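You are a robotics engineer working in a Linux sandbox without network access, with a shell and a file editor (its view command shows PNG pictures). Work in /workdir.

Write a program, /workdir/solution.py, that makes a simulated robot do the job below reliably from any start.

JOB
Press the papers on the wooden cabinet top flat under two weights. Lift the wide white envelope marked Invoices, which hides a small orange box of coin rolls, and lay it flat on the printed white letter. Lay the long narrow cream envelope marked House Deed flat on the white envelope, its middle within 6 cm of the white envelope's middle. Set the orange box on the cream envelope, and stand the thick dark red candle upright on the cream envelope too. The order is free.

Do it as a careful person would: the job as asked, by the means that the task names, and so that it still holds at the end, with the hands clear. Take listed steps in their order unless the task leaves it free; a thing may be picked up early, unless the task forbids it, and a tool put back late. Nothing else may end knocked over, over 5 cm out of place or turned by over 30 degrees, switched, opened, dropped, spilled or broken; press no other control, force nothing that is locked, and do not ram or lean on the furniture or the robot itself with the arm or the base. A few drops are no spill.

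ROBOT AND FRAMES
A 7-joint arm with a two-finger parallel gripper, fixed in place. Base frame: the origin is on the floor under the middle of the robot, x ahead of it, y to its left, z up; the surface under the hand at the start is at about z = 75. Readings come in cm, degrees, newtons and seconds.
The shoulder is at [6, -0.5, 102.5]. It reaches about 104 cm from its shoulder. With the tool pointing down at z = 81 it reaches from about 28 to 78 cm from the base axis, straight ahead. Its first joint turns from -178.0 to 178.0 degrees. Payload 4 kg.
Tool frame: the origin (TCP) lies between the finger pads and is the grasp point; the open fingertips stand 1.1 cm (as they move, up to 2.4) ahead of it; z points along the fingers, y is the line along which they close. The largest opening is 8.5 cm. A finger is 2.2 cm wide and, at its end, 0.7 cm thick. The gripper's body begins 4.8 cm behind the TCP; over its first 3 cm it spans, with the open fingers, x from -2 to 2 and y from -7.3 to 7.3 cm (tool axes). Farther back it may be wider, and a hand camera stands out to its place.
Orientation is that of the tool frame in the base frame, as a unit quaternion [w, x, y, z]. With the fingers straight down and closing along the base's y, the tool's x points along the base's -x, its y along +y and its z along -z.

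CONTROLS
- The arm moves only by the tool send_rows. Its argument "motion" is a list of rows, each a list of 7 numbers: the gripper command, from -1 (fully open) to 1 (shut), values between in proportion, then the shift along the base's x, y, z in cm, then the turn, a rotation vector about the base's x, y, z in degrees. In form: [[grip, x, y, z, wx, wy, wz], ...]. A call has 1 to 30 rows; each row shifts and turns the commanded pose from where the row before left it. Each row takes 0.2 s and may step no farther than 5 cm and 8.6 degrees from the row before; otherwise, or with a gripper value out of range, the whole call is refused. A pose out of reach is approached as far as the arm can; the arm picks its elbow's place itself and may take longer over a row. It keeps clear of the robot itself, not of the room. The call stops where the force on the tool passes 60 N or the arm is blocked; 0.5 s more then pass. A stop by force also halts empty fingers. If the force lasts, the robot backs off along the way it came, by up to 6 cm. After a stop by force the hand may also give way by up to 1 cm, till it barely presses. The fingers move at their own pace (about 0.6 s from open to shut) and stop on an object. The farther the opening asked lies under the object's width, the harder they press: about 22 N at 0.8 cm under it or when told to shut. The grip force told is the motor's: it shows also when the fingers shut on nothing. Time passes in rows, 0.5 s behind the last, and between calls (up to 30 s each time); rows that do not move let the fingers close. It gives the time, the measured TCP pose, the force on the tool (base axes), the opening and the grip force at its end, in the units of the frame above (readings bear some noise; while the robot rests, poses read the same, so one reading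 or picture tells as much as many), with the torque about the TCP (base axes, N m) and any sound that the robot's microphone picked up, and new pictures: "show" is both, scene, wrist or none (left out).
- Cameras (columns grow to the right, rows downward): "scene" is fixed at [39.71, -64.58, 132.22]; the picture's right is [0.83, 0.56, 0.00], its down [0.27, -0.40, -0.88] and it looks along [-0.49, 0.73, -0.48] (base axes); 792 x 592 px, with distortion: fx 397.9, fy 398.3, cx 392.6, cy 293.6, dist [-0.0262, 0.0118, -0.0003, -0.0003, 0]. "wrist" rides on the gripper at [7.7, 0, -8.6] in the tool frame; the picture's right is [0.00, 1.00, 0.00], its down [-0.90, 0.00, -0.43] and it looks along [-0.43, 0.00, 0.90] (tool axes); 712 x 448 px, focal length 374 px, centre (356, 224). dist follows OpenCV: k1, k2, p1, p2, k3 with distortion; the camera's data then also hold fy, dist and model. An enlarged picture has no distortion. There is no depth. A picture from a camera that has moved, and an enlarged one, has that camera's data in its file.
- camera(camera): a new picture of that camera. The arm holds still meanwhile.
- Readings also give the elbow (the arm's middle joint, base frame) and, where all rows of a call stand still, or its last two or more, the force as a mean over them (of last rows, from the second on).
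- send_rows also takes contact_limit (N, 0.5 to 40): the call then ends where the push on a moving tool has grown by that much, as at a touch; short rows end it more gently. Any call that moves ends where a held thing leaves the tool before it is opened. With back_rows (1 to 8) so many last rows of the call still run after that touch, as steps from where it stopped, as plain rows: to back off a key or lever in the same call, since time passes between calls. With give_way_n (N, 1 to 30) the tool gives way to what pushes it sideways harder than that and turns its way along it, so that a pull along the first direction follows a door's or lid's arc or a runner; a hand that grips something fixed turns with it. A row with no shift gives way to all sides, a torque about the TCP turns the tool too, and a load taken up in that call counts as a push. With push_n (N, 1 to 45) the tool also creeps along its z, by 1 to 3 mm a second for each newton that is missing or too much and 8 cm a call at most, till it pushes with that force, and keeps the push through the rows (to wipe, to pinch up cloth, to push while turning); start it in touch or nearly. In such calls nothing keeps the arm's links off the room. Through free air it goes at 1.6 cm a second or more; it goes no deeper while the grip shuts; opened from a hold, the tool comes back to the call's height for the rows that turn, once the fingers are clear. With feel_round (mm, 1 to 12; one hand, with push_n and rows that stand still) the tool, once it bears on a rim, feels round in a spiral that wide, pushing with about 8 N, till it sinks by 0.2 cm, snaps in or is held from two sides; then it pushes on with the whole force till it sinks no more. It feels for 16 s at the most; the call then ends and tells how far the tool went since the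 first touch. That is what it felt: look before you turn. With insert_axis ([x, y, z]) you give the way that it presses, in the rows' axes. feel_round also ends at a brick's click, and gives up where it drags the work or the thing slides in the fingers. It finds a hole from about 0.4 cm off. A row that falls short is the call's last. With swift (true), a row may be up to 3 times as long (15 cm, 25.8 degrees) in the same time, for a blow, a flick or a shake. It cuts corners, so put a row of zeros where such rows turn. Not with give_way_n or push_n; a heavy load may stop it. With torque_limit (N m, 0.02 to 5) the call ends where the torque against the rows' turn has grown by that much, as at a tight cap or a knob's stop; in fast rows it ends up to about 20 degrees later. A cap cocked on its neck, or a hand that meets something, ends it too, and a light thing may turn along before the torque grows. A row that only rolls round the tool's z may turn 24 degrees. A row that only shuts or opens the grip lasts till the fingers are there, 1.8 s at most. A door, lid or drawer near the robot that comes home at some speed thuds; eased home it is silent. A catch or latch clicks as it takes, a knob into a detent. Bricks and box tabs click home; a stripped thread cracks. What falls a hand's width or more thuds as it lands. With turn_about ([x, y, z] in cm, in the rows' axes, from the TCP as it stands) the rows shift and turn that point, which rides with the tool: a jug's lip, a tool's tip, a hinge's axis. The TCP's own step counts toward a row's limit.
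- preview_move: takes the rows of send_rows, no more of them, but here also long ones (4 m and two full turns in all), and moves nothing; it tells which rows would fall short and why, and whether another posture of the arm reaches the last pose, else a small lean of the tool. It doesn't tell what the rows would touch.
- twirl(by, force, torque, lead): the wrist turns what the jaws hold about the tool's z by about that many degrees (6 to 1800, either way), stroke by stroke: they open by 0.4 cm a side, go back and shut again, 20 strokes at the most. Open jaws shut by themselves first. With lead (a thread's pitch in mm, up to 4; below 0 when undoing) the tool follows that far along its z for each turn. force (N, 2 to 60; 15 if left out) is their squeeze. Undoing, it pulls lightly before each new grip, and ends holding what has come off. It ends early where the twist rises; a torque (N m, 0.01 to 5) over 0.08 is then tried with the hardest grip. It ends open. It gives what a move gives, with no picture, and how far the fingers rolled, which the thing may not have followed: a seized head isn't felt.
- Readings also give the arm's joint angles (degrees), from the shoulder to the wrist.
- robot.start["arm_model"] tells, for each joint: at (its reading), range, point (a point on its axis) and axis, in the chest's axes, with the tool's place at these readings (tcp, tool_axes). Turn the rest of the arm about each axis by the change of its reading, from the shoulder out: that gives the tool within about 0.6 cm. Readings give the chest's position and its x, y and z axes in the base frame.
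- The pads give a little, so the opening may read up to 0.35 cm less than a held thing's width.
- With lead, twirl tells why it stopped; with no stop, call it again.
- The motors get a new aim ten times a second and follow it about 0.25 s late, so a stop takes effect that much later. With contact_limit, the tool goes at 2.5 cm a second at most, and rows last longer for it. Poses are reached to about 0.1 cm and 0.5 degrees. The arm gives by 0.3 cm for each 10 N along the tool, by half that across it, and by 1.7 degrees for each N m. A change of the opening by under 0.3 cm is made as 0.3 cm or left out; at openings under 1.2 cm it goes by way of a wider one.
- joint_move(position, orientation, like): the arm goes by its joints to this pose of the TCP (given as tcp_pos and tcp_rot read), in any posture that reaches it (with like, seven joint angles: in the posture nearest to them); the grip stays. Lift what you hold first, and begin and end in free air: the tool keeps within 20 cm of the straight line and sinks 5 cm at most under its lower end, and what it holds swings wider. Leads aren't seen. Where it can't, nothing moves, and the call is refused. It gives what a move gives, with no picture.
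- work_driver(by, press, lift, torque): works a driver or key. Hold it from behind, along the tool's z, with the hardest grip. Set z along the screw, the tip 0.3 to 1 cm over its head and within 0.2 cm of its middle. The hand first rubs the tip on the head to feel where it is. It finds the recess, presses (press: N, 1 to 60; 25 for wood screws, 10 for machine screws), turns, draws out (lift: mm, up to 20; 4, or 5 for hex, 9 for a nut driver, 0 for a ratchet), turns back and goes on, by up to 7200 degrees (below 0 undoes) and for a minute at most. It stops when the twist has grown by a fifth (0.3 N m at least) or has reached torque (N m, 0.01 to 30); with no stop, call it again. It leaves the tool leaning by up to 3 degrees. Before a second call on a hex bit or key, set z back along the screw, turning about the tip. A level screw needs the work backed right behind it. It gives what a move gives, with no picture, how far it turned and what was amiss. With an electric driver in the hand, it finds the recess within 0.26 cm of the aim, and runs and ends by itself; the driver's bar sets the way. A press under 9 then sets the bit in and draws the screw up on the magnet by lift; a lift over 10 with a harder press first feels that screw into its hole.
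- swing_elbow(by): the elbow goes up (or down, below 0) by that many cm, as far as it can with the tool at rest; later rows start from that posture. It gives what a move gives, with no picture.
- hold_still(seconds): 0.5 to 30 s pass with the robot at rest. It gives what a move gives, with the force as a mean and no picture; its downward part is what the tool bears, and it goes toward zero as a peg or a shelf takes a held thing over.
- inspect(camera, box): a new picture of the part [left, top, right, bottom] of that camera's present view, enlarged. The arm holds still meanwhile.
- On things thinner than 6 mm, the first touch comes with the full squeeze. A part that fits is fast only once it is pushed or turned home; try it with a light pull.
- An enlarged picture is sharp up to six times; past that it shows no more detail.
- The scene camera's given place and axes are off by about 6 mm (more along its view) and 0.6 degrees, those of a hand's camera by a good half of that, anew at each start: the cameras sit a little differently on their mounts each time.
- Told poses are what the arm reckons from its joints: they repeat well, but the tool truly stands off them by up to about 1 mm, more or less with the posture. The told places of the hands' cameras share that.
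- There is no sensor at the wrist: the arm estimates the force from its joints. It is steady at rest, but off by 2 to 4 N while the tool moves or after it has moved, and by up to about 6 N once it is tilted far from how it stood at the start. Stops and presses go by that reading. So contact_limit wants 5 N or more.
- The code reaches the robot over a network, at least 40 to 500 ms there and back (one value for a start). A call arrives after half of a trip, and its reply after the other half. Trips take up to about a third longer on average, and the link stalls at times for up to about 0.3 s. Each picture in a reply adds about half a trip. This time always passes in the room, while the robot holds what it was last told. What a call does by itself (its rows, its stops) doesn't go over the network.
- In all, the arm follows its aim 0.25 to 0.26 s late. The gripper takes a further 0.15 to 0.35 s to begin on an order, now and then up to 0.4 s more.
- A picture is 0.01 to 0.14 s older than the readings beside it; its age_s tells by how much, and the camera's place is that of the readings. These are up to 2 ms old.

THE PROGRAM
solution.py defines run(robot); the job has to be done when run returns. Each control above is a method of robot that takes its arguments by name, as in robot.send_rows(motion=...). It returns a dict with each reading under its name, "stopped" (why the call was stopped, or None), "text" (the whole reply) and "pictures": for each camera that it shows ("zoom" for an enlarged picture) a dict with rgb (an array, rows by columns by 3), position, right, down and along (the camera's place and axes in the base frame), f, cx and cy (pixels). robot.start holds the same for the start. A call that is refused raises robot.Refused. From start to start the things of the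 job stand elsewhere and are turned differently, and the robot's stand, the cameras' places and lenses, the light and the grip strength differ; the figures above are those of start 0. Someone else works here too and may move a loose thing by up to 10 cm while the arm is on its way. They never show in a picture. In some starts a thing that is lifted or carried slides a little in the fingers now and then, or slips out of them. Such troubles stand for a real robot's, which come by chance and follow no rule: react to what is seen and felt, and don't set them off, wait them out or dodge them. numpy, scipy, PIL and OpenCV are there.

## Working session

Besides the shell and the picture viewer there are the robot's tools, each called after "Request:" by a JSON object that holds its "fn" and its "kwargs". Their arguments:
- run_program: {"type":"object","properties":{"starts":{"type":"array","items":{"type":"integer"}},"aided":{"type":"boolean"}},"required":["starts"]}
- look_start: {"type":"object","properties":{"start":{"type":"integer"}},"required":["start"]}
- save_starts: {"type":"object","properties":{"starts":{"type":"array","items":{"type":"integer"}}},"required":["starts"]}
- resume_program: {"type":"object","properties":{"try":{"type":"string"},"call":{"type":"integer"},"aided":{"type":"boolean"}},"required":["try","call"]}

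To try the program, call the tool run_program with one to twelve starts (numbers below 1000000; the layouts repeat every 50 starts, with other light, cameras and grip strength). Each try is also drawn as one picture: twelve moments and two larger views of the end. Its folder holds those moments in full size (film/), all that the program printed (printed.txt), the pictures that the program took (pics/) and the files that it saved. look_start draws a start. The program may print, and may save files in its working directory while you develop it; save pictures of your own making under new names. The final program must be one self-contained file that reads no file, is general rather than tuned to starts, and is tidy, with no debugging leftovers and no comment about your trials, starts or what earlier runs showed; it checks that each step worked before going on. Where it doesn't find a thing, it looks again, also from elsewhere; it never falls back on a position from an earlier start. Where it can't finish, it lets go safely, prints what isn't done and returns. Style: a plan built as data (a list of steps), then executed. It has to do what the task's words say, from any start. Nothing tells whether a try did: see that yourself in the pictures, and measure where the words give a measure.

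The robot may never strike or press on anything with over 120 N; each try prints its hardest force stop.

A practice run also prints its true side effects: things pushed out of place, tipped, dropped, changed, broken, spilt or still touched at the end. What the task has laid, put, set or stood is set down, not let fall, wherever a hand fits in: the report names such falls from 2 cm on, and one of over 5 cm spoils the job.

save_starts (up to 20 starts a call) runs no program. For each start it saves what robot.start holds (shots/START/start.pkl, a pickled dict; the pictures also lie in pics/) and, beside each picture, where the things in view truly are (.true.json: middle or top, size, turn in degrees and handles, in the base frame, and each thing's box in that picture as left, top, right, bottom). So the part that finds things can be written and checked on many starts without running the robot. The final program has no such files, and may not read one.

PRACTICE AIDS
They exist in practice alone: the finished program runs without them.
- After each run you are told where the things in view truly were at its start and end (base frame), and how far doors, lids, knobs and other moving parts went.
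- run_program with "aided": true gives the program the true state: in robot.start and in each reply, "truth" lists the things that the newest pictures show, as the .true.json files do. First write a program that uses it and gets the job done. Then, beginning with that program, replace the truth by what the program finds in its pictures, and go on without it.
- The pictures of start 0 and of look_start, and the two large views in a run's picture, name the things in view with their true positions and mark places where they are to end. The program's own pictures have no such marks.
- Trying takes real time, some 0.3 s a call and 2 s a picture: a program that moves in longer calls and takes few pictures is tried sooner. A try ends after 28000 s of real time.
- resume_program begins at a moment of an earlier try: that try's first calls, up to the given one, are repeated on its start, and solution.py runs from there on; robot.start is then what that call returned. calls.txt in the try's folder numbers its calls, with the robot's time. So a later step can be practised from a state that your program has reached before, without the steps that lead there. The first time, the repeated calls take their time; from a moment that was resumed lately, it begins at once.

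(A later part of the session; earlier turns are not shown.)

View /workdir/runs/021_start14/film.png

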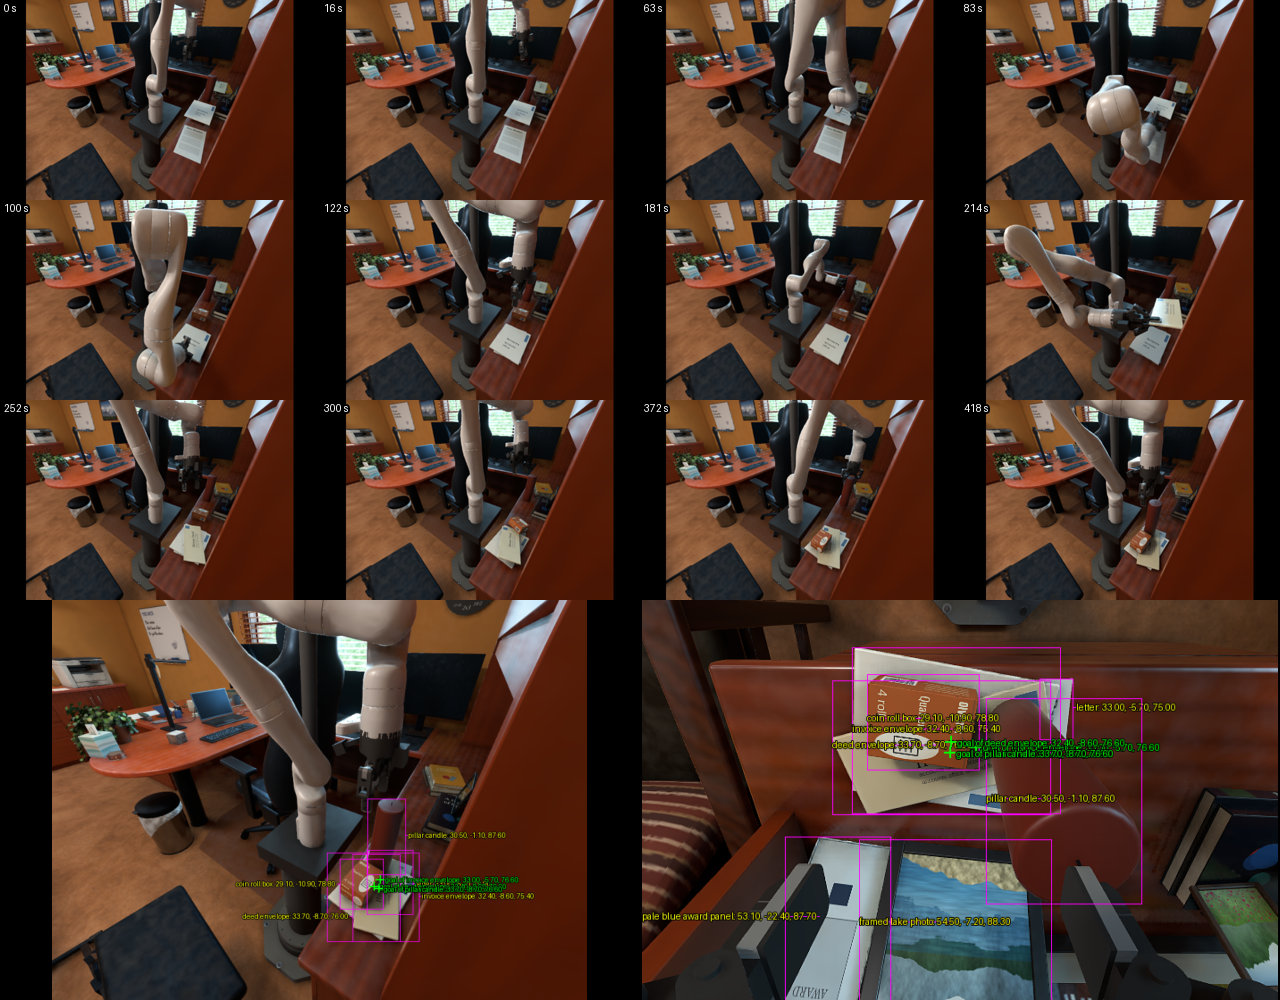

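```bash
cd /workdir && wc -l src/*.py && cat src/e_job.py
```

```text
   71 src/a_base.py
  201 src/b_kin.py
  340 src/c_vis.py
   82 src/d_arm.py
  429 src/e_job.py
 1123 total
# ---------------------------------------------------------------- the workplace

# Blocks to keep clear of, from the point of the cabinet's front edge that lies before the letter.
FURNITURE = {
    "cabinet": ((0, -200, -75), (70, 200, 0)),
    "wall cupboards": ((17.5, -200, 51), (70, 200, 125)),
    "side panel": ((17.9, -200, 0), (70, -23, 125)),
    "framed pictures": ((21.5, -200, 0), (70, 200, 27)),
    "back wall": ((29.5, -200, 0), (70, 200, 125)),
    "dark books": ((14.5, 28, 0), (32, 52, 5)),
    "yellow books": ((5.5, 57, 0), (26, 81, 5.6)),
    "desk chair": ((-85, 30, -75), (-48.5, 200, 65)),
}
UNSURVEYED = Room([((22, -200, 0), (99, 200, 99)), ((42, -200, 126), (99, 200, 200)),
                   ((-99, 25, 0), (-12, 200, 140))], [])
# Eye and target of the looks along the whole cabinet top, and eyes as seen from a single thing.
SURVEY = np.array([((14, 48, 118), (36, 62, 80)), ((14, 30, 120), (36, 32, 78)),
                   ((14, 28, 116), (35, 14, 77)), ((20, 14, 118), (35, 14, 77)),
                   ((16, 10, 120), (36, 2, 75))], float)
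VANTAGES = np.array([(-12, 0, 37), (-18, 14, 34), (-16, -14, 33), (-14, -26, 33), (-22, -4, 30)])
MOUNT_PLAY = (0.25, 0.25, 0.4, 0.3, 0.3, 0.3)


class Workplace:
    """The arm, with what it has seen of the cabinet and the things on it."""

    def __init__(self, robot):
        self.arm = Arm(robot)
        self.places = {}
        self.views = []
        self.mount = np.zeros(6)
        self.origin = None

    def room(self, without=None):
        if self.origin is None:
            return UNSURVEYED
        room = Room([self.origin + block for block in FURNITURE.values()], [])
        for kind, place in self.places.items():
            if kind is without:
                continue
            if kind.round:
                room.posts.append((place.pos[:2], kind.width / 2 + 0.5, place.top[2] + 1))
            else:
                corners = place.corners()
                room.blocks.append((corners.min(0), corners.max(0) + kind.height * UP))
        return room

    def travel(self, waypoints, wrist, towards=None):
        """Take the empty hand to the first waypoint, in a posture fit for the later ones too."""
        goal, gap = self.room(without=towards).posture(waypoints, wrist)
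        if gap < 0:
            raise Trouble("the arm has no room there")
        room, opening = self.room(), waypoints[0][2]
        fingers = finger_balls(max(opening, self.arm.opening))
        for posture in plan_route(self.arm.joints, goal, lambda q: room.gaps(q, fingers), ROOMY):
            self.arm.swing(posture)
        if opening != self.arm.asked_opening:
            self.arm.set_opening(opening)

    def picture(self):
        view = View(self.arm.call("camera", camera="wrist")["pictures"]["wrist"])
        view.remount(self.mount)
        return view

    def look(self, eye, target):
        """Add a picture of target from eye to the views; tell whether the arm had room for it."""
        for twist in (0, -20, -40, 20):
            way = [gaze(eye, target, bearing(target - eye) / 2 + twist)]
            if self.room().posture(way, 1)[1] >= ROOMY:
                self.travel(way, 1)
                self.views.append(self.picture())
                return True
        return False

    def find(self, kind):
        """Recognise a thing in two views or more, looking from further places until that works."""
        last = self.places[kind]
        if any(other.covers(last) for other in self.places.values()):
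            return last
        middle = (last.pos + last.top) / 2
        views = [view for view in self.views if view.shows_well(last)]
        looks = iter([*((middle + offset, middle) for offset in VANTAGES), *SURVEY])
        while True:
            if len(views) >= 2:
                place = locate(kind, views[-4:], self.places)
                if place.score >= kind.sure:
                    self.places[kind] = place
                    return place
            if not any(self.look(*look) for look in looks):
                raise Trouble(f"the {kind.name} is not to be seen")
            views.append(self.views[-1])

    def confirm(self, kind):
        """Make sure from close by that a thing is still in its place; give the picture."""
        view = self.picture()
        place = locate(kind, [view], self.places)
        if place.score < kind.sure or norm((place.pos - self.places[kind].pos)[:2]) > 1.5:
            raise Trouble(f"the {kind.name} is no longer where it was")
        return view

    def let_go(self, resting):
        """Lower what is held until it rests, near that height of the TCP; open and back away."""
        arm = self.arm
        for _ in range(3 if arm.holds else 0):
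            arm.follow([(np.r_[arm.pos[:2], resting - 0.7], arm.rot, 0)], step=0.5, touch=6)
            if arm.pos[2] < resting + 0.7:
                break
        opening = min(arm.opening + 2.5, FULL_OPENING)
        arm.follow([(arm.pos, arm.rot, opening)], rest=3)
        arm.follow([(arm.pos - 9 * arm.rot[:, 2], arm.rot, opening)], touch=12)


# ---------------------------------------------------------------- step: the survey

@dataclass(frozen=True)
class Survey:
    """Look along the cabinet top; find the things, the camera's true mount and the front edge."""
    text: str

    def done(self, work):
        return work.origin is not None

    def do(self, work):
        work.places, work.views, work.mount = {}, [], np.zeros(6)
        if sum(work.look(eye, target) for eye, target in SURVEY) < 2:
            raise Trouble("the arm has no room to look")
        kinds = (LETTER, CANDLE, INVOICE, DEED)
        rough = [locate(kind, work.views, {}) for kind in kinds]
        rough[:2] = [replace(place, pos=np.r_[place.pos[:2], TOP]) for place in rough[:2]]
        places, work.mount = fit(rough, work.views, mount=MOUNT_PLAY)
        work.places = dict(zip(kinds, places))
        letter, _, cover, _ = (place if place.score >= place.kind.sure else work.find(place.kind)
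                               for place in places)
        work.places[BOX] = Place(BOX, np.r_[cover.pos[:2], TOP], cover.rot)
        work.origin = np.array([front_edge(work.views, letter.pos), letter.pos[1], TOP])


# ---------------------------------------------------------------- step: laying an envelope

SLIDE_AHEAD = 1.2   # how far an envelope moves on as it slides off the finger
PINCH_LEVEL = 6.5   # height above the cabinet top that shut, level fingers need for their knuckle


@dataclass(frozen=True)
class Rim:
    """The point of an envelope's edge that the fingers take, turned by skew from straight in."""
    point: np.ndarray
    inward: float
    skew: float
    thickness: float

    def pose(self, depth, rise, dip, opening):
        """Waypoint with the lower fingertip depth inside this point and rise above it."""
        rot = turn(heading(self.inward + 90), dip) @ aim(self.inward + self.skew, 0)
        tip = self.point + depth * heading(self.inward + self.skew) + rise * UP
        width = max(opening, self.thickness)
        return tip - rot @ [0, -width / 2, tip_reach(width)], rot, opening


@dataclass(frozen=True)
class LayEnvelope:
    """Pinch an envelope where it overhangs its support and lay it on the middle of another paper.

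    The fingers take its right-hand end or its front edge, aside from that edge's middle and with
    one of skews. They reach depth under it; each of pulls draws it out for a deeper hold. It is
    raised by hoist, carried over and put down far edge first, at tilt.
    """
    text: str
    kind: Kind
    onto: Kind
    by_end: bool
    aside: float
    skews: tuple
    depth: float
    pulls: tuple
    hoist: float
    tilt: float

    @property
    def span(self):
        return self.kind.length if self.by_end else self.kind.width

    @property
    def bite(self):
        return self.depth + sum(self.pulls)

    def done(self, work):
        offset = work.find(self.kind).pos - work.find(self.onto).top
        return norm(offset[:2]) < 5.5 and abs(offset[2]) < 1.0

    def do(self, work):
        arm, place = work.arm, work.places[self.kind]
        if place.pos[2] < TOP + 4:
            raise Trouble(f"no finger fits under the {self.kind.name}")
        source, goal, slack, route = self.prepare(work, place)
        work.views = []
        *approach, freed, hoisted = self.taking(source)
        work.travel([*approach, freed, hoisted], -1, self.kind)
        work.confirm(self.kind)
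        try:
            self.pinch(arm, source)
            arm.move([freed], step=1)
            arm.move([hoisted], step=3)
            for posture in plan_route(arm.joints, route[0], slack, 2.0) + route[1:]:
                self.check_hold(arm)
                arm.swing(posture)
            self.check_hold(arm)
            work.places[self.kind] = goal
            self.lay(arm, self.rim(goal, source.skew))
        except Trouble:
            work.let_go(TOP)
            raise

    def rim(self, place, skew):
        inward = place.course if self.by_end else place.course - 90
        point = place.pos - self.span / 2 * heading(inward) + self.aside * heading(inward + 90)
        return Rim(point, inward, skew, self.kind.height)

    def taking(self, rim):
        """The outermost waypoints on the way in to the envelope and up with it."""
        return [rim.pose(-6, 5, 20, 5), rim.pose(-2, -1, 8, 5), rim.pose(self.depth, -1, 8, 5),
                rim.pose(self.depth, 4, 3, 0), rim.pose(self.depth, self.hoist, 4, 0)]

    def leaving(self, rim):
        """The outermost waypoints on the way down with the envelope and away from it."""
        return [rim.pose(self.bite, 9, 10, 0), rim.pose(self.bite, 4, self.tilt, 0),
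                rim.pose(self.bite, 1, 42, 6), rim.pose(-3, 1, 42, 6), rim.pose(-3, 9, 42, 6)]

    def prepare(self, work, place):
        """Choose the hold and the goal, as little askew as the room allows, and the way between."""
        room, base = work.room(without=self.kind), work.places[self.onto]
        source = room.choose([self.rim(place, skew) for skew in self.skews], self.taking, -1)
        goals = [Place(self.kind, base.top, turn(UP, base.course + twist))
                 for twist in sorted(range(-60, 61, 5), key=abs)]
        goal = room.choose(goals, lambda goal: self.leaving(self.rim(goal, source.skew)), -1)
        (start, end), gaps = zip(room.posture(self.taking(source)[::-1], -1),
                                 room.posture(self.leaving(self.rim(goal, source.skew)), -1))
        if min(gaps) < 0:
            raise Trouble(f"the arm has no room to move the {self.kind.name}")
        slack = self.carrying_slack(room, source, place, work.origin[0])
        return source, goal, slack, [start, *plan_route(start, end, slack, 2.0)]

    def carrying_slack(self, room, source, place, front):
        """Gaps of a posture with the envelope in hand, kept near level and over the cabinet."""
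        pos, rot, _ = source.pose(self.bite, 0, 0, 0)
        sheet = (place.pos + self.kind.underside(5) @ place.rot.T - pos) @ rot
        balls = np.vstack([finger_balls(self.kind.height), np.c_[sheet, np.full(len(sheet), 1.5)]])

        def slack(joints):
            points, _, axes = forward(joints)
            middle = points[:, 7] + axes @ sheet.mean(0)
            tilt = np.degrees(np.arccos(axes[:, 2, 1].clip(-1, 1)))
            return np.c_[room.gaps(joints, balls), middle[:, 0] - front - 0.5, (35 - tilt) / 2]

        return slack

    def check_hold(self, arm):
        if not arm.holds or arm.opening > self.kind.height + 0.5:
            raise Trouble(f"the {self.kind.name} is not between the fingers")

    def pinch(self, arm, rim):
        """Slip the lower finger under the edge, raise it a little and bring the upper one down."""
        depth, rise = self.depth, max(TOP + PINCH_LEVEL - rim.point[2], 0.9)
        arm.move([rim.pose(-2, -1, 8, 5)], touch=12)
        for pull in (*self.pulls, None):
            arm.move([rim.pose(depth, -1, 8, 5)], step=1, touch=12)
            arm.move([rim.pose(depth, rise, 6, 5), rim.pose(depth, rise, 6, 1.7)], step=0.5)
            arm.move([rim.pose(depth, rise, 6, 0)], rest=3)
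            self.check_hold(arm)
            if pull:
                arm.move([rim.pose(depth - pull, rise, 6, 0), rim.pose(depth - pull, rise, 6, 2)],
                         step=0.5, rest=3)
                arm.move([rim.pose(depth - pull, rise, 6, 5)], rest=3)
                arm.move([rim.pose(depth - pull, -1, 8, 5)], step=0.5)

    def lay(self, arm, rim):
        """Set the far edge down, open, and let the near edge slide down the retreating finger."""
        span, bite, tilt = self.span, self.bite, self.tilt

        def propping(slope, dip, opening, spare=0.0):
            depth = span * (1 - cos(slope)) + bite * cos(dip) - SLIDE_AHEAD
            return rim.pose(depth, span * sin(slope) - bite * sin(dip) + spare, dip, opening)

        low = np.degrees(np.arcsin((1.3 + bite * sin(30)) / span))
        arm.move([propping(tilt, tilt, 0, 0.4)], step=1, turn_step=3)
        arm.move([propping(tilt, tilt, 2, 0.2)], rest=2)
        arm.move([propping(tilt + (low - tilt) * part, tilt + (30 - tilt) * min(1, 1.5 * part),
                           2 + 4 * min(1, 2 * part)) for part in np.linspace(0, 1, 9)[1:]])
        depth = span * (1 - cos(low)) + bite * cos(30) - SLIDE_AHEAD
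        arm.move([rim.pose(depth - 1, 1, 42, 6)], step=0.5, turn_step=2.5)
        arm.move([rim.pose(depth - bite - 1.5, 1, 42, 6)], step=0.5)
        arm.move([rim.pose(depth - bite - 2.5, 9, 42, 6)])


# ---------------------------------------------------------------- step: setting a weight

CARRY_LEVEL = TOP + 2.8
HOP = 3.0
HAND_ROOM = 12.0   # how far from a weight's middle the candle must stand for the hand to fit


@dataclass(frozen=True)
class SetWeight:
    """Take a weight from above and set it on a paper, along that paper from its middle."""
    text: str
    kind: Kind
    onto: Kind
    along: float

    @property
    def bite(self):
        return min(0.4 * self.kind.height, 3.0)

    def done(self, work):
        place, base = work.find(self.kind), work.find(self.onto)
        return base.inset(place.pos) > 2 and abs(place.pos[2] - base.top[2]) < 1.0

    def do(self, work):
        place, base, candle = (work.places[kind] for kind in (self.kind, self.onto, CANDLE))
        if place is not candle and norm(candle.pos - place.pos) < HAND_ROOM:
            if candle.pos[1] < place.pos[1] or not self.clear_of_papers(work, candle.pos):
                raise Trouble(f"the candle leaves no room to take the {self.kind.name}")
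            aside = np.array([candle.pos[0], place.pos[1] + HAND_ROOM + 1.5, TOP])
            replace(self, kind=CANDLE).move(work, replace(candle, pos=aside))
        foot = base.top + self.along * heading(base.course)
        self.move(work, Place(self.kind, foot, turn(UP, base.course)))

    def pose(self, foot, course, opening, rise=0.0):
        return foot + (self.kind.height - self.bite + rise) * UP, downward(course), opening

    def patch(self, arm, sag=0.0):
        """Points of the top face, as it lies between the fingers, on the camera's side."""
        face = lattice(np.arange(0.8, self.kind.length / 2 + 0.6, 0.1), np.arange(-2.2, 2.2, 0.1),
                       sag - self.bite)
        return arm.pos + face @ arm.rot.T

    def clear_of_papers(self, work, foot):
        radius = norm(self.kind.footprint()).max()
        return all(work.places[paper].inset(foot) < -radius - 0.5 for paper in (INVOICE, DEED))

    def move(self, work, goal):
        """Carry the weight low and in short hops, watching how far it sags in the fingers."""
        arm, place = work.arm, work.places[self.kind]

        def way(courses):
            return [self.pose(foot, course, FULL_OPENING, rise)
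                    for foot, course in zip((place.pos, goal.pos), courses) for rise in (10, 0)]

        first, last = work.room(without=self.kind).choose(self.courses(place, goal), way, 1)
        work.views = []
        work.travel(way((first, last)), 1, self.kind)
        level, sag = TOP, 0.0
        try:
            self.grasp(work, place, first)
            pattern = grain(work.picture(), self.patch(arm))
            for part in np.linspace(0, 1, int(norm(goal.pos - place.pos) / HOP) + 2):
                foot = np.r_[(place.pos + part * (goal.pos - place.pos))[:2], CARRY_LEVEL]
                course = first + part * (last - first)
                work.places[self.kind] = Place(self.kind, foot, turn(UP, course))
                arm.move([self.pose(foot, course, 0, sag)], step=1)
                view = work.picture()
                slid, likeness = sinkage(pattern, view, self.patch(arm, sag), 4)
                if not arm.holds or likeness < 0.4:
                    raise Trouble(f"the {self.kind.name} is not in the hand as it was")
                sag += slid
                if sag > (1.5 if self.clear_of_papers(work, foot) else self.bite + 0.5):
                    raise Trouble(f"the {self.kind.name} is slipping")
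                pattern = grain(view, self.patch(arm, sag))
            level, work.places[self.kind] = goal.pos[2], goal
        finally:
            work.let_go(level + self.kind.height - self.bite + sag)

    def courses(self, place, goal):
        """Possible pairs of the hand's course at taking the weight and at setting it down."""
        if self.kind.round:
            return [(course, course) for course in (-60, -30, -90, -120)]
        last = goal.course - 180
        first = last + wrap(place.course - last, 180)
        return [(first, last), (first - 180, last)]

    def grasp(self, work, place, course):
        """Come down around the weight, make sure that it is still there, and shut."""
        arm = work.arm
        above = work.confirm(self.kind)
        arm.move([self.pose(place.pos, course, FULL_OPENING, self.bite + 4)])
        arm.move([self.pose(place.pos, course, FULL_OPENING)], step=1, touch=8)
        patch = self.patch(arm)
        if sinkage(grain(above, patch), work.picture(), patch, 0.8)[1] < 0.7:
            raise Trouble(f"the {self.kind.name} is no longer where it was")
        arm.set_opening(0)
        if abs(arm.opening - self.kind.width) > 0.5:
            raise Trouble(f"the fingers did not shut on the {self.kind.name}")


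# ---------------------------------------------------------------- the plan

ATTEMPTS = 6
PLAN = [
    Survey("find the things on the cabinet top"),
    LayEnvelope("lay the white envelope on the letter", INVOICE, LETTER, by_end=True, aside=0,
                skews=(0,), depth=3.4, pulls=(), hoist=4, tilt=16),
    LayEnvelope("lay the cream envelope on the white one", DEED, INVOICE, by_end=False, aside=-10,
                skews=(10, 5, 0, -5, -10), depth=2.7, pulls=(1.5,), hoist=25, tilt=26),
    SetWeight("set the orange box on the cream envelope", BOX, DEED, along=-5.0),
    SetWeight("stand the candle on the cream envelope", CANDLE, DEED, along=5.5),
]


def achieve(work, step, attempts):
    """Look whether a step is done, and do it as long as it is not and attempts are left."""
    for left in range(attempts, -1, -1):
        try:
            if step.done(work):
                return True
            if left:
                step.do(work)
        except Trouble as trouble:
            print(f"While trying to {step.text}: {trouble}.")
    return False


def run(robot):
    work = Workplace(robot)
    reached = list(takewhile(lambda step: achieve(work, step, ATTEMPTS), PLAN))
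    undone = [step for step in PLAN if step not in reached or not achieve(work, step, 0)]
    for step in undone:
        print(f"Not done: {step.text}.")
    if not undone:
        print("The papers lie stacked under both weights.")
```

```bash
cd /workdir && cat src/a_base.py src/d_arm.py
```

```text
"""Stack two envelopes on the letter and weigh them down with the coin box and the candle.

Lengths are in cm and angles in degrees, in the robot's base frame unless noted.
"""
from dataclasses import dataclass, replace
from itertools import product, takewhile

import cv2
import numpy as np
from scipy.spatial.transform import Rotation

TOP = 75.0
UP = np.array([0.0, 0.0, 1.0])


class Trouble(Exception):
    """Something did not go as it should; the step has to start over from a new look."""


# ---------------------------------------------------------------- geometry

def sin(angle):
    return np.sin(np.radians(angle))


def cos(angle):
    return np.cos(np.radians(angle))


def norm(vectors):
    return np.linalg.norm(vectors, axis=-1)


def unit(vectors):
    return vectors / norm(vectors)[..., None]


def wrap(angle, period=360):
    return (angle + period / 2) % period - period / 2


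def heading(azimuth):
    return np.array([cos(azimuth), sin(azimuth), 0.0])


def bearing(vector):
    return np.degrees(np.arctan2(vector[1], vector[0]))


def turn(axis, angle):
    """Rotation matrix, or a stack of them, about a unit axis."""
    x, y, z = axis
    k = np.array([[0.0, -z, y], [z, 0.0, -x], [-y, x, 0.0]])
    angle = np.asarray(angle)[..., None, None]
    return np.eye(3) + sin(angle) * k + (1 - cos(angle)) * (k @ k)


def aim(azimuth, dip):
    """Tool axes with the fingers one above the other, pointing along azimuth and down by dip."""
    return turn(UP, azimuth) @ turn((0, 1, 0), dip) @ np.array([[0, 0, 1], [1, 0, 0], [0, 1, 0]])


def downward(course):
    """Tool axes with the fingers straight down and the camera looking along course."""
    return aim(course + 90, 90)


def lattice(xs, ys, z):
    return np.stack(np.meshgrid(xs, ys, [z], indexing="ij"), -1)[:, :, 0]


# ---------------------------------------------------------------- the arm

class Arm:
    """The robot's controls in terms of poses and openings."""

    def __init__(self, robot):
        self.robot = robot
        self.state = robot.start
        self.asked_opening = FULL_OPENING

    def call(self, control, **arguments):
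        try:
            reply = getattr(self.robot, control)(**arguments)
        except self.robot.Refused as refusal:
            raise Trouble(str(refusal)) from refusal
        self.state = {**self.state, **reply}
        return reply

    @property
    def pos(self):
        return np.array(self.state["tcp_pos"])

    @property
    def rot(self):
        return Rotation.from_quat(np.roll(self.state["tcp_rot"], -1)).as_matrix()

    @property
    def joints(self):
        return np.array(self.state["joint angles"], float)

    @property
    def opening(self):
        return self.state["opening"]

    @property
    def holds(self):
        return self.asked_opening == 0 and self.opening > 0.2

    def follow(self, waypoints, step=2.0, turn_step=5.0, rest=1, touch=None):
        """Go straight through (position, axes, opening) waypoints; tell whether it got there."""
        rows, pos, rot, opening = [], self.pos, self.rot, self.asked_opening
        for next_pos, next_rot, next_opening in waypoints:
            twist = Rotation.from_matrix(next_rot @ rot.T).as_rotvec(degrees=True)
            count = int(max(norm(next_pos - pos) / step, norm(twist) / turn_step)) + 1
            for width in np.linspace(opening, next_opening, count + 1)[1:]:
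                grip = 1 - 2 * width / FULL_OPENING
                rows.append([grip, *(next_pos - pos) / count, *twist / count])
            pos, rot, opening = next_pos, next_rot, next_opening
        rows += [[rows[-1][0], 0, 0, 0, 0, 0, 0]] * rest
        self.asked_opening = opening
        options = {"contact_limit": touch} if touch else {}
        for first in range(0, len(rows), 30):
            motion = np.array(rows[first:first + 30], float).tolist()
            if self.call("send_rows", motion=motion, show="none", **options)["stopped"]:
                return False
        return bool(norm(self.pos - pos) < 1.5)

    def move(self, waypoints, **options):
        if not self.follow(waypoints, **options):
            raise Trouble(self.state["stopped"] or "the arm fell short")

    def set_opening(self, opening):
        self.move([(self.pos, self.rot, opening)], rest=3)

    def swing(self, posture, splits=2):
        """Go to a posture on a straight line in joint space, in shorter legs if one is refused."""
        count = int(abs((posture - self.joints) * JOINT_SWEEP).max() / 25) + 1
        for between in np.linspace(self.joints, posture, count + 1)[1:]:
            points, _, rot = forward(between[None])
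            quaternion = np.roll(Rotation.from_matrix(rot[0]).as_quat(), 1)
            try:
                self.call("joint_move", position=points[0, 7].tolist(),
                          orientation=quaternion.tolist(), like=between.tolist())
            except Trouble:
                if not splits:
                    raise
                self.swing((self.joints + between) / 2, splits - 1)
                self.swing(between, splits - 1)
            if self.state["stopped"]:
                raise Trouble(self.state["stopped"])
```

```bash
cd /workdir && cat src/c_vis.py
```

```text
# ---------------------------------------------------------------- the things

@dataclass(frozen=True)
class Kind:
    """A thing's size, its colour and the heights above the cabinet top at which to look for it.

    bevel is the radius of its edges. hue holds the middle and spread of log(red/green) and of
    log(green/blue); darkest is the least mean log brightness. Pale print covers at least the share
    printed of its top face. From a score of sure on, it counts as recognised.
    """
    name: str
    length: float
    width: float
    height: float
    bevel: float
    hue: tuple
    darkest: float
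    rests: tuple
    sure: float
    printed: float = 0.0
    round: bool = False

    @property
    def flat(self):
        return self.height < 1

    def tone(self, colours):
        """How well log colours suit this thing, from 0 to 1."""
        red, green, blue = np.moveaxis(colours, -1, 0)
        (a, a_spread), (b, b_spread) = self.hue
        off = ((red - green - a) / a_spread) ** 2 + ((green - blue - b) / b_spread) ** 2
        return np.clip(3 * (colours.mean(-1) - self.darkest), 0, 1) / (1 + off ** 2)

    def footprint(self, inset=0.0):
        """Corners of the underside, anticlockwise, in the thing's own axes."""
        if self.round:
            return np.array([heading(a) for a in range(0, 360, 12)]) * (self.width / 2 - inset)
        signs = np.array([(1, -1, 0), (1, 1, 0), (-1, 1, 0), (-1, -1, 0)])
        return signs * [self.length / 2 - inset, self.width / 2 - inset, 0]

    def underside(self, count):
        """Evenly spread points of the underside, in the thing's own axes."""
        parts = np.linspace(-0.5, 0.5, count)
        return lattice(parts * self.length, parts * self.width, 0).reshape(-1, 3)


PAPER = ((-0.07, 0.35), (0.03, 0.35))
LETTER = Kind("printed letter", 21.6, 14.0, 0.02, 0.0, PAPER, 3.8, (0.0,), 0.55)
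INVOICE = Kind("white envelope", 21.5, 16.5, 0.7, 0.25, PAPER, 3.8, (0.0, 2.5, 5.0), 0.55)
DEED = Kind("cream envelope", 24.0, 10.5, 0.6, 0.25, PAPER, 3.8, (0.5, 3.0, 5.5), 0.5)
BOX = Kind("orange box", 10.0, 7.0, 5.0, 0.05, ((0.52, 0.25), (0.56, 0.28)), 2.8, (0.6,), 0.42,
           printed=0.2)
CANDLE = Kind("red candle", 6.6, 6.6, 22.5, 0.4, ((0.62, 0.45), (0.18, 0.22)), 2.4, (0.6,), 0.45,
              round=True)


@dataclass(frozen=True, eq=False)
class Place:
    """Where a thing is: the middle of its underside, its axes (x along it) and its score."""
    kind: Kind
    pos: np.ndarray
    rot: np.ndarray
    score: float = 0.0

    @property
    def course(self):
        """Bearing of the long side, towards the robot's left."""
        return bearing(self.rot[:, 0]) % 180

    @property
    def tilt(self):
        return np.degrees(np.arccos(min(1.0, self.rot[2, 2])))

    @property
    def top(self):
        return self.pos + self.kind.height * self.rot[:, 2]

    def corners(self):
        return self.pos + self.kind.footprint() @ self.rot.T

    def inset(self, point):
        """How far inside the thing's rim a point lies, seen from above."""
        along, across, _ = abs((point - self.pos) @ turn(UP, self.course))
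        return min(self.kind.length / 2 - along, self.kind.width / 2 - across)

    def covers(self, other):
        return (self.kind.width > other.kind.width and self.top[2] > other.top[2]
                and self.inset(other.pos) > 2)


# ---------------------------------------------------------------- vision

EDGE_STEP = 0.1
FAINT_EDGE = 0.12


class View:
    """A wrist picture with the camera's place and axes."""

    def __init__(self, picture):
        self.others = []
        self.colours = cv2.GaussianBlur(picture["rgb"] + np.float32(6), (0, 0), 0.6)
        self.eye = np.array(picture["position"], float)
        self.axes = np.array([picture["right"], picture["down"], picture["along"]], float)
        self.focal = picture["f"]
        self.centre = np.array([picture["cx"], picture["cy"]]) - 0.5

    def remount(self, correction):
        """Shift and turn (in radians) the camera along and about its own axes."""
        self.eye = self.eye + correction[:3] @ self.axes
        self.axes = Rotation.from_rotvec(correction[3:] @ self.axes).apply(self.axes)

    def pixels(self, points):
        local = (points - self.eye) @ self.axes.T
        return self.centre + self.focal * local[..., :2] / np.maximum(local[..., 2:], 0.01)

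    def shows(self, points, border=6):
        pixels = self.pixels(points)
        return ((pixels > border) & (pixels < 2 * self.centre - border)).all(-1)

    def shows_well(self, place):
        """Whether a thing is wholly in the picture, not too far away and not off to one side."""
        aside = abs(self.pixels(place.top)[0] / self.centre[0] - 1)
        return (self.shows([*place.corners(), place.top]).all() and aside < 0.6
                and norm(place.top - self.eye) < (55 if place.kind.flat else 45))

    def allow_for(self, others):
        """Note the other things, which may hide the one sought or lend it their edges."""
        self.others = [(other.top[2], outline(other, self.eye)[2]) for other in others]

    def shows_of(self, place, points):
        """Which of a thing's points are in the picture, unhidden and off other things' edges."""
        shown = self.shows(points)
        for top, normals in self.others:
            outside = ((points - self.eye) @ normals.T).max(1)
            shown &= (outside if top > place.top[2] + 0.3 else abs(outside)) > 0.4
        return shown

    def sample(self, points):
        pixels = self.pixels(points).reshape(len(points), -1, 2).clip(-9, 9999).astype(np.float32)
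        found = cv2.remap(self.colours, pixels, None, cv2.INTER_LINEAR,
                          borderMode=cv2.BORDER_REPLICATE)
        return found.reshape(points.shape)


def outline(place, eye):
    """Points on a thing's silhouette as seen from eye, with its direction and outward normal."""
    kind = place.kind
    low = place.pos + (kind.footprint(kind.bevel) + kind.bevel * UP) @ place.rot.T
    high = low + (kind.height - 2 * kind.bevel) * place.rot[:, 2]
    next_low, next_high = np.roll(low, -1, 0), np.roll(high, -1, 0)
    faces_eye = (np.cross(next_low - low, place.rot[:, 2]) * (eye - low)).sum(1) > 0
    edges = []
    for i, facing in enumerate(faces_eye):
        edges.append((low[i], next_low[i]) if facing else (high[i], next_high[i]))
        if facing != faces_eye[i - 1] and not kind.flat:
            edges.append((high[i], low[i]) if facing else (low[i], high[i]))
    points, directions = [], []
    for a, b in edges:
        count = int(norm(b - a) / 0.7) + 1
        points.append(a + np.outer(np.arange(count) + 0.5, b - a) / count)
        directions.append(np.tile(unit(b - a), (count, 1)))
    points, directions = np.vstack(points), np.vstack(directions)
    normals = unit(np.cross(points - eye, directions))
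    return points + kind.bevel * normals, directions, normals


def find_edges(place, view, reach):
    """Search across the expected silhouette for the thing's edge.

    Gives the silhouette points in view, their outward normals, the edge's offset along them and
    its strength from 0 to 1.
    """
    points, directions, normals = outline(place, view.eye)
    shown = view.shows_of(place, points)
    points, directions, normals = points[shown], directions[shown], normals[shown]
    if not shown.any():
        return points, normals, np.zeros(0), np.zeros(0)
    count = round(reach / EDGE_STEP)
    across = np.arange(-count - 4, count + 3) * EDGE_STEP
    patch = (points[:, None, None] + across[:, None, None] * normals[:, None, None]
             + np.linspace(-0.4, 0.4, 7)[:, None] * directions[:, None, None])
    profile = view.sample(patch).mean(2)
    contrast = norm(np.log(profile[:, 5:-1] / profile[:, 3:-3]))
    strength = contrast / (contrast + FAINT_EDGE) * place.kind.tone(np.log(profile[:, 1:-5]))
    change = norm((profile[:, 4:] - profile[:, 2:-2]) / profile.mean(1, keepdims=True))
    before, here, after = change[:, :-2], change[:, 1:-1], change[:, 2:]
    strength *= (here >= before) & (here >= after)
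    offsets = across[4:-2] + EDGE_STEP / 2 * (after - before) / np.maximum(
        2 * here - before - after, 1e-6)
    best = np.arange(len(points)), (strength / (1 + (across[4:-2] / reach) ** 2)).argmax(1)
    return points, normals, offsets[best].clip(-reach, reach), strength[best]


def fit(places, views, freedom=(3, 3, 1, 0.01, 0.01, 20), reach=1.2, mount=None):
    """Move places until their silhouettes lie on the edges in all views, and score them.

    freedom says how far each may be off: x, y, z, and the turns about these. With mount, the
    like for the camera, the views are corrected too. Gives the places and that correction.
    """
    spread = np.tile(np.r_[freedom[:3], np.radians(freedom[3:])], (len(places) + 1, 1))
    spread[-1] = np.r_[mount[:3], np.radians(mount[3:])] if mount else 1e-6
    if mount:
        spread[[place.pos[2] == TOP for place in places] + [False], 2] = 0.02
    moved = np.zeros(spread.shape)
    for search in np.geomspace(reach, 0.3, 6):
        slopes, misses, weights = [], [], []
        for i, place in enumerate(places):
            for view in views:
                points, normals, offsets, strength = find_edges(place, view, search)
                slope = np.zeros((len(points), *spread.shape))
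                slope[:, i] = np.c_[normals, np.cross(points - place.pos, normals)]
                slope[:, -1] = -np.c_[normals @ view.axes.T,
                                      np.cross(points - view.eye, normals) @ view.axes.T]
                slopes.append(slope.reshape(len(points), spread.size))
                misses.append(offsets)
                weights.append(strength ** 2)
        slopes, misses, weights = map(np.concatenate, (slopes, misses, weights))
        step = np.zeros(spread.size)
        for scale in search * np.array([1, 0.5, 0.25, 0.25]):
            trust = weights / (1 + ((misses - slopes @ step) / scale) ** 2) ** 2 / 0.2 ** 2
            step = np.linalg.solve((slopes.T * trust) @ slopes + np.diag(spread.ravel() ** -2),
                                   slopes.T @ (trust * misses) - (moved / spread ** 2).ravel())
        step = step.reshape(spread.shape)
        moved += step
        places = [Place(place.kind, place.pos + s[:3],
                        Rotation.from_rotvec(s[3:]).as_matrix() @ place.rot)
                  for place, s in zip(places, step)]
        for view in views if mount else ():
            view.remount(step[-1])
    return [replace(place, score=agreement(place, views)) for place in places], moved[-1]


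def agreement(place, views):
    """Share of the silhouette that lies on a fitting edge; a mere glimpse counts for little."""
    hits, shown, whole = 0.0, 0, 0
    for view in views:
        _, _, offsets, strength = find_edges(place, view, 0.3)
        hits += (strength / (1 + (offsets / 0.2) ** 4)).sum()
        shown += len(offsets)
        whole = max(whole, len(outline(place, view.eye)[0]))
    return hits / max(shown, 0.7 * whole) * print_found(place, views)


def print_found(place, views):
    """How much of the pale print that it should bear is seen on a thing's top face, up to 1."""
    if not place.kind.printed:
        return 1.0
    face, pale = place.top + 0.9 * place.kind.underside(20) @ place.rot.T, []
    for view in views:
        blue = view.sample(face)[view.shows_of(place, face), 2]
        if len(blue):
            pale.extend(blue > 2 * np.percentile(blue, 30))
    return min(sum(pale) / max(len(pale), 100) / place.kind.printed, 1.0)


def guesses(kind, view, count=5, cell=0.3):
    """Likely places of a thing, from the rim of its top face in a bird's-eye copy of a view."""
    level = TOP + np.mean(kind.rests) + kind.height
    xs, ys = np.arange(8, 80, cell), view.eye[1] + np.arange(-50, 50, cell)
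    grid = lattice(xs, ys, level)
    plan = cv2.GaussianBlur(np.log(view.sample(grid)), (0, 0), 0.7)
    tone = (kind.tone(plan) * view.shows(grid)).astype(np.float32)
    slope_x, slope_y = np.gradient(plan, axis=(0, 1))
    pad = int(kind.length / cell)
    rims = []
    for angle in range(0, 360, 15):
        x, y, _ = heading(angle)
        across, along = norm(x * slope_x + y * slope_y), norm(x * slope_y - y * slope_x)
        change = np.maximum(2 * across - along, 0)
        inside = np.roll(tone, (round(2 * x), round(2 * y)), (0, 1))
        rim = (inside * change / (change + FAINT_EDGE)).astype(np.float32)
        rims.append(np.pad(cv2.dilate(rim, np.ones((2, 2))), pad))
    points, _, normals = outline(Place(kind, -kind.height * UP, np.eye(3)), 1000 * UP)
    points, normals = (part[::len(points) // 25] for part in (points, normals))
    poses = list(product(kind.rests, [0] if kind.round else range(0, 180, 4)))
    scale = {rest: (view.eye[2] - level) / (view.eye[2] - TOP - rest - kind.height)
             for rest in kind.rests}
    best, best_pose = np.zeros(tone.shape, np.float32), np.zeros(tone.shape, int)
    for index, (rest, course) in enumerate(poses):
        cells = np.rint(points @ turn(UP, course).T * scale[rest] / cell).astype(int) + pad
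        facings = np.rint((bearing(normals.T) + course) / 15).astype(int) % len(rims)
        total = sum(rims[k][i:i + len(xs), j:j + len(ys)] for (i, j, _), k in zip(cells, facings))
        best_pose[total > best] = index
        best = np.maximum(best, total)
    found = []
    for _ in range(count):
        i, j = np.unravel_index(best.argmax(), best.shape)
        best[max(i - 4, 0):i + 5, max(j - 4, 0):j + 5] = 0
        rest, course = poses[best_pose[i, j]]
        top = view.eye + (grid[i, j] - view.eye) / scale[rest]
        found.append(Place(kind, top - kind.height * UP, turn(UP, course)))
    return found


def locate(kind, views, known):
    """The place that suits a thing best in these views, given where things were last known."""
    others = [place for place in known.values() if place.kind is not kind]
    for view in views:
        view.allow_for(others)

    def fitted(place, play):
        if not kind.flat:
            levels = [other.top[2] for other in others
                      if other.kind.flat and other.pos[2] < TOP + 2 and other.inset(place.pos) > 0]
            place, play = replace(place, pos=np.r_[place.pos[:2], max([TOP, *levels])]), 0.1
        return fit([place], views, freedom=(3, 3, play, 0.01, 0.01, 20))[0][0]

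    rivals = [fitted(guess, 1) for view in views for guess in guesses(kind, view)]
    if kind in known:
        expected = fitted(known[kind], 0.4)
        rivals.append(replace(expected, score=expected.score + 0.04))
    return max(rivals, key=lambda place: place.score)


def front_edge(views, inside):
    """The x at which the cabinet top ends, going from a point on it towards the robot."""
    xs = inside[0] - np.arange(0, 25, 0.1)
    grid = lattice(xs, inside[1] + np.arange(-15, 75), TOP - 0.3)
    colours = np.hstack([np.log(view.sample(grid)) for view in views])
    shown = np.hstack([view.shows(grid) for view in views])
    for x, jumps, valid in zip(xs[2:], norm(colours[4:] - colours[:-4]), shown[2:]):
        if valid.sum() > 30 and np.percentile(jumps[valid], 40) > 0.3:
            return x
    raise Trouble("the cabinet's front edge is not to be seen")


def grain(view, patch):
    """The fine pattern of light on a lattice of points, as a unit vector."""
    light = np.log(view.sample(patch).mean(-1))
    return unit((cv2.GaussianBlur(light, (0, 0), 1.5) - cv2.GaussianBlur(light, (0, 0), 6)).ravel())


def sinkage(pattern, view, patch, most):
    """How far below a patch its pattern is found again, and how alike it is there, up to 1."""
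    depths = np.arange(-0.5, most, 0.1)
    likeness = np.array([pattern @ grain(view, patch - depth * UP) for depth in depths])
    return depths[likeness.argmax()], likeness.max()
```

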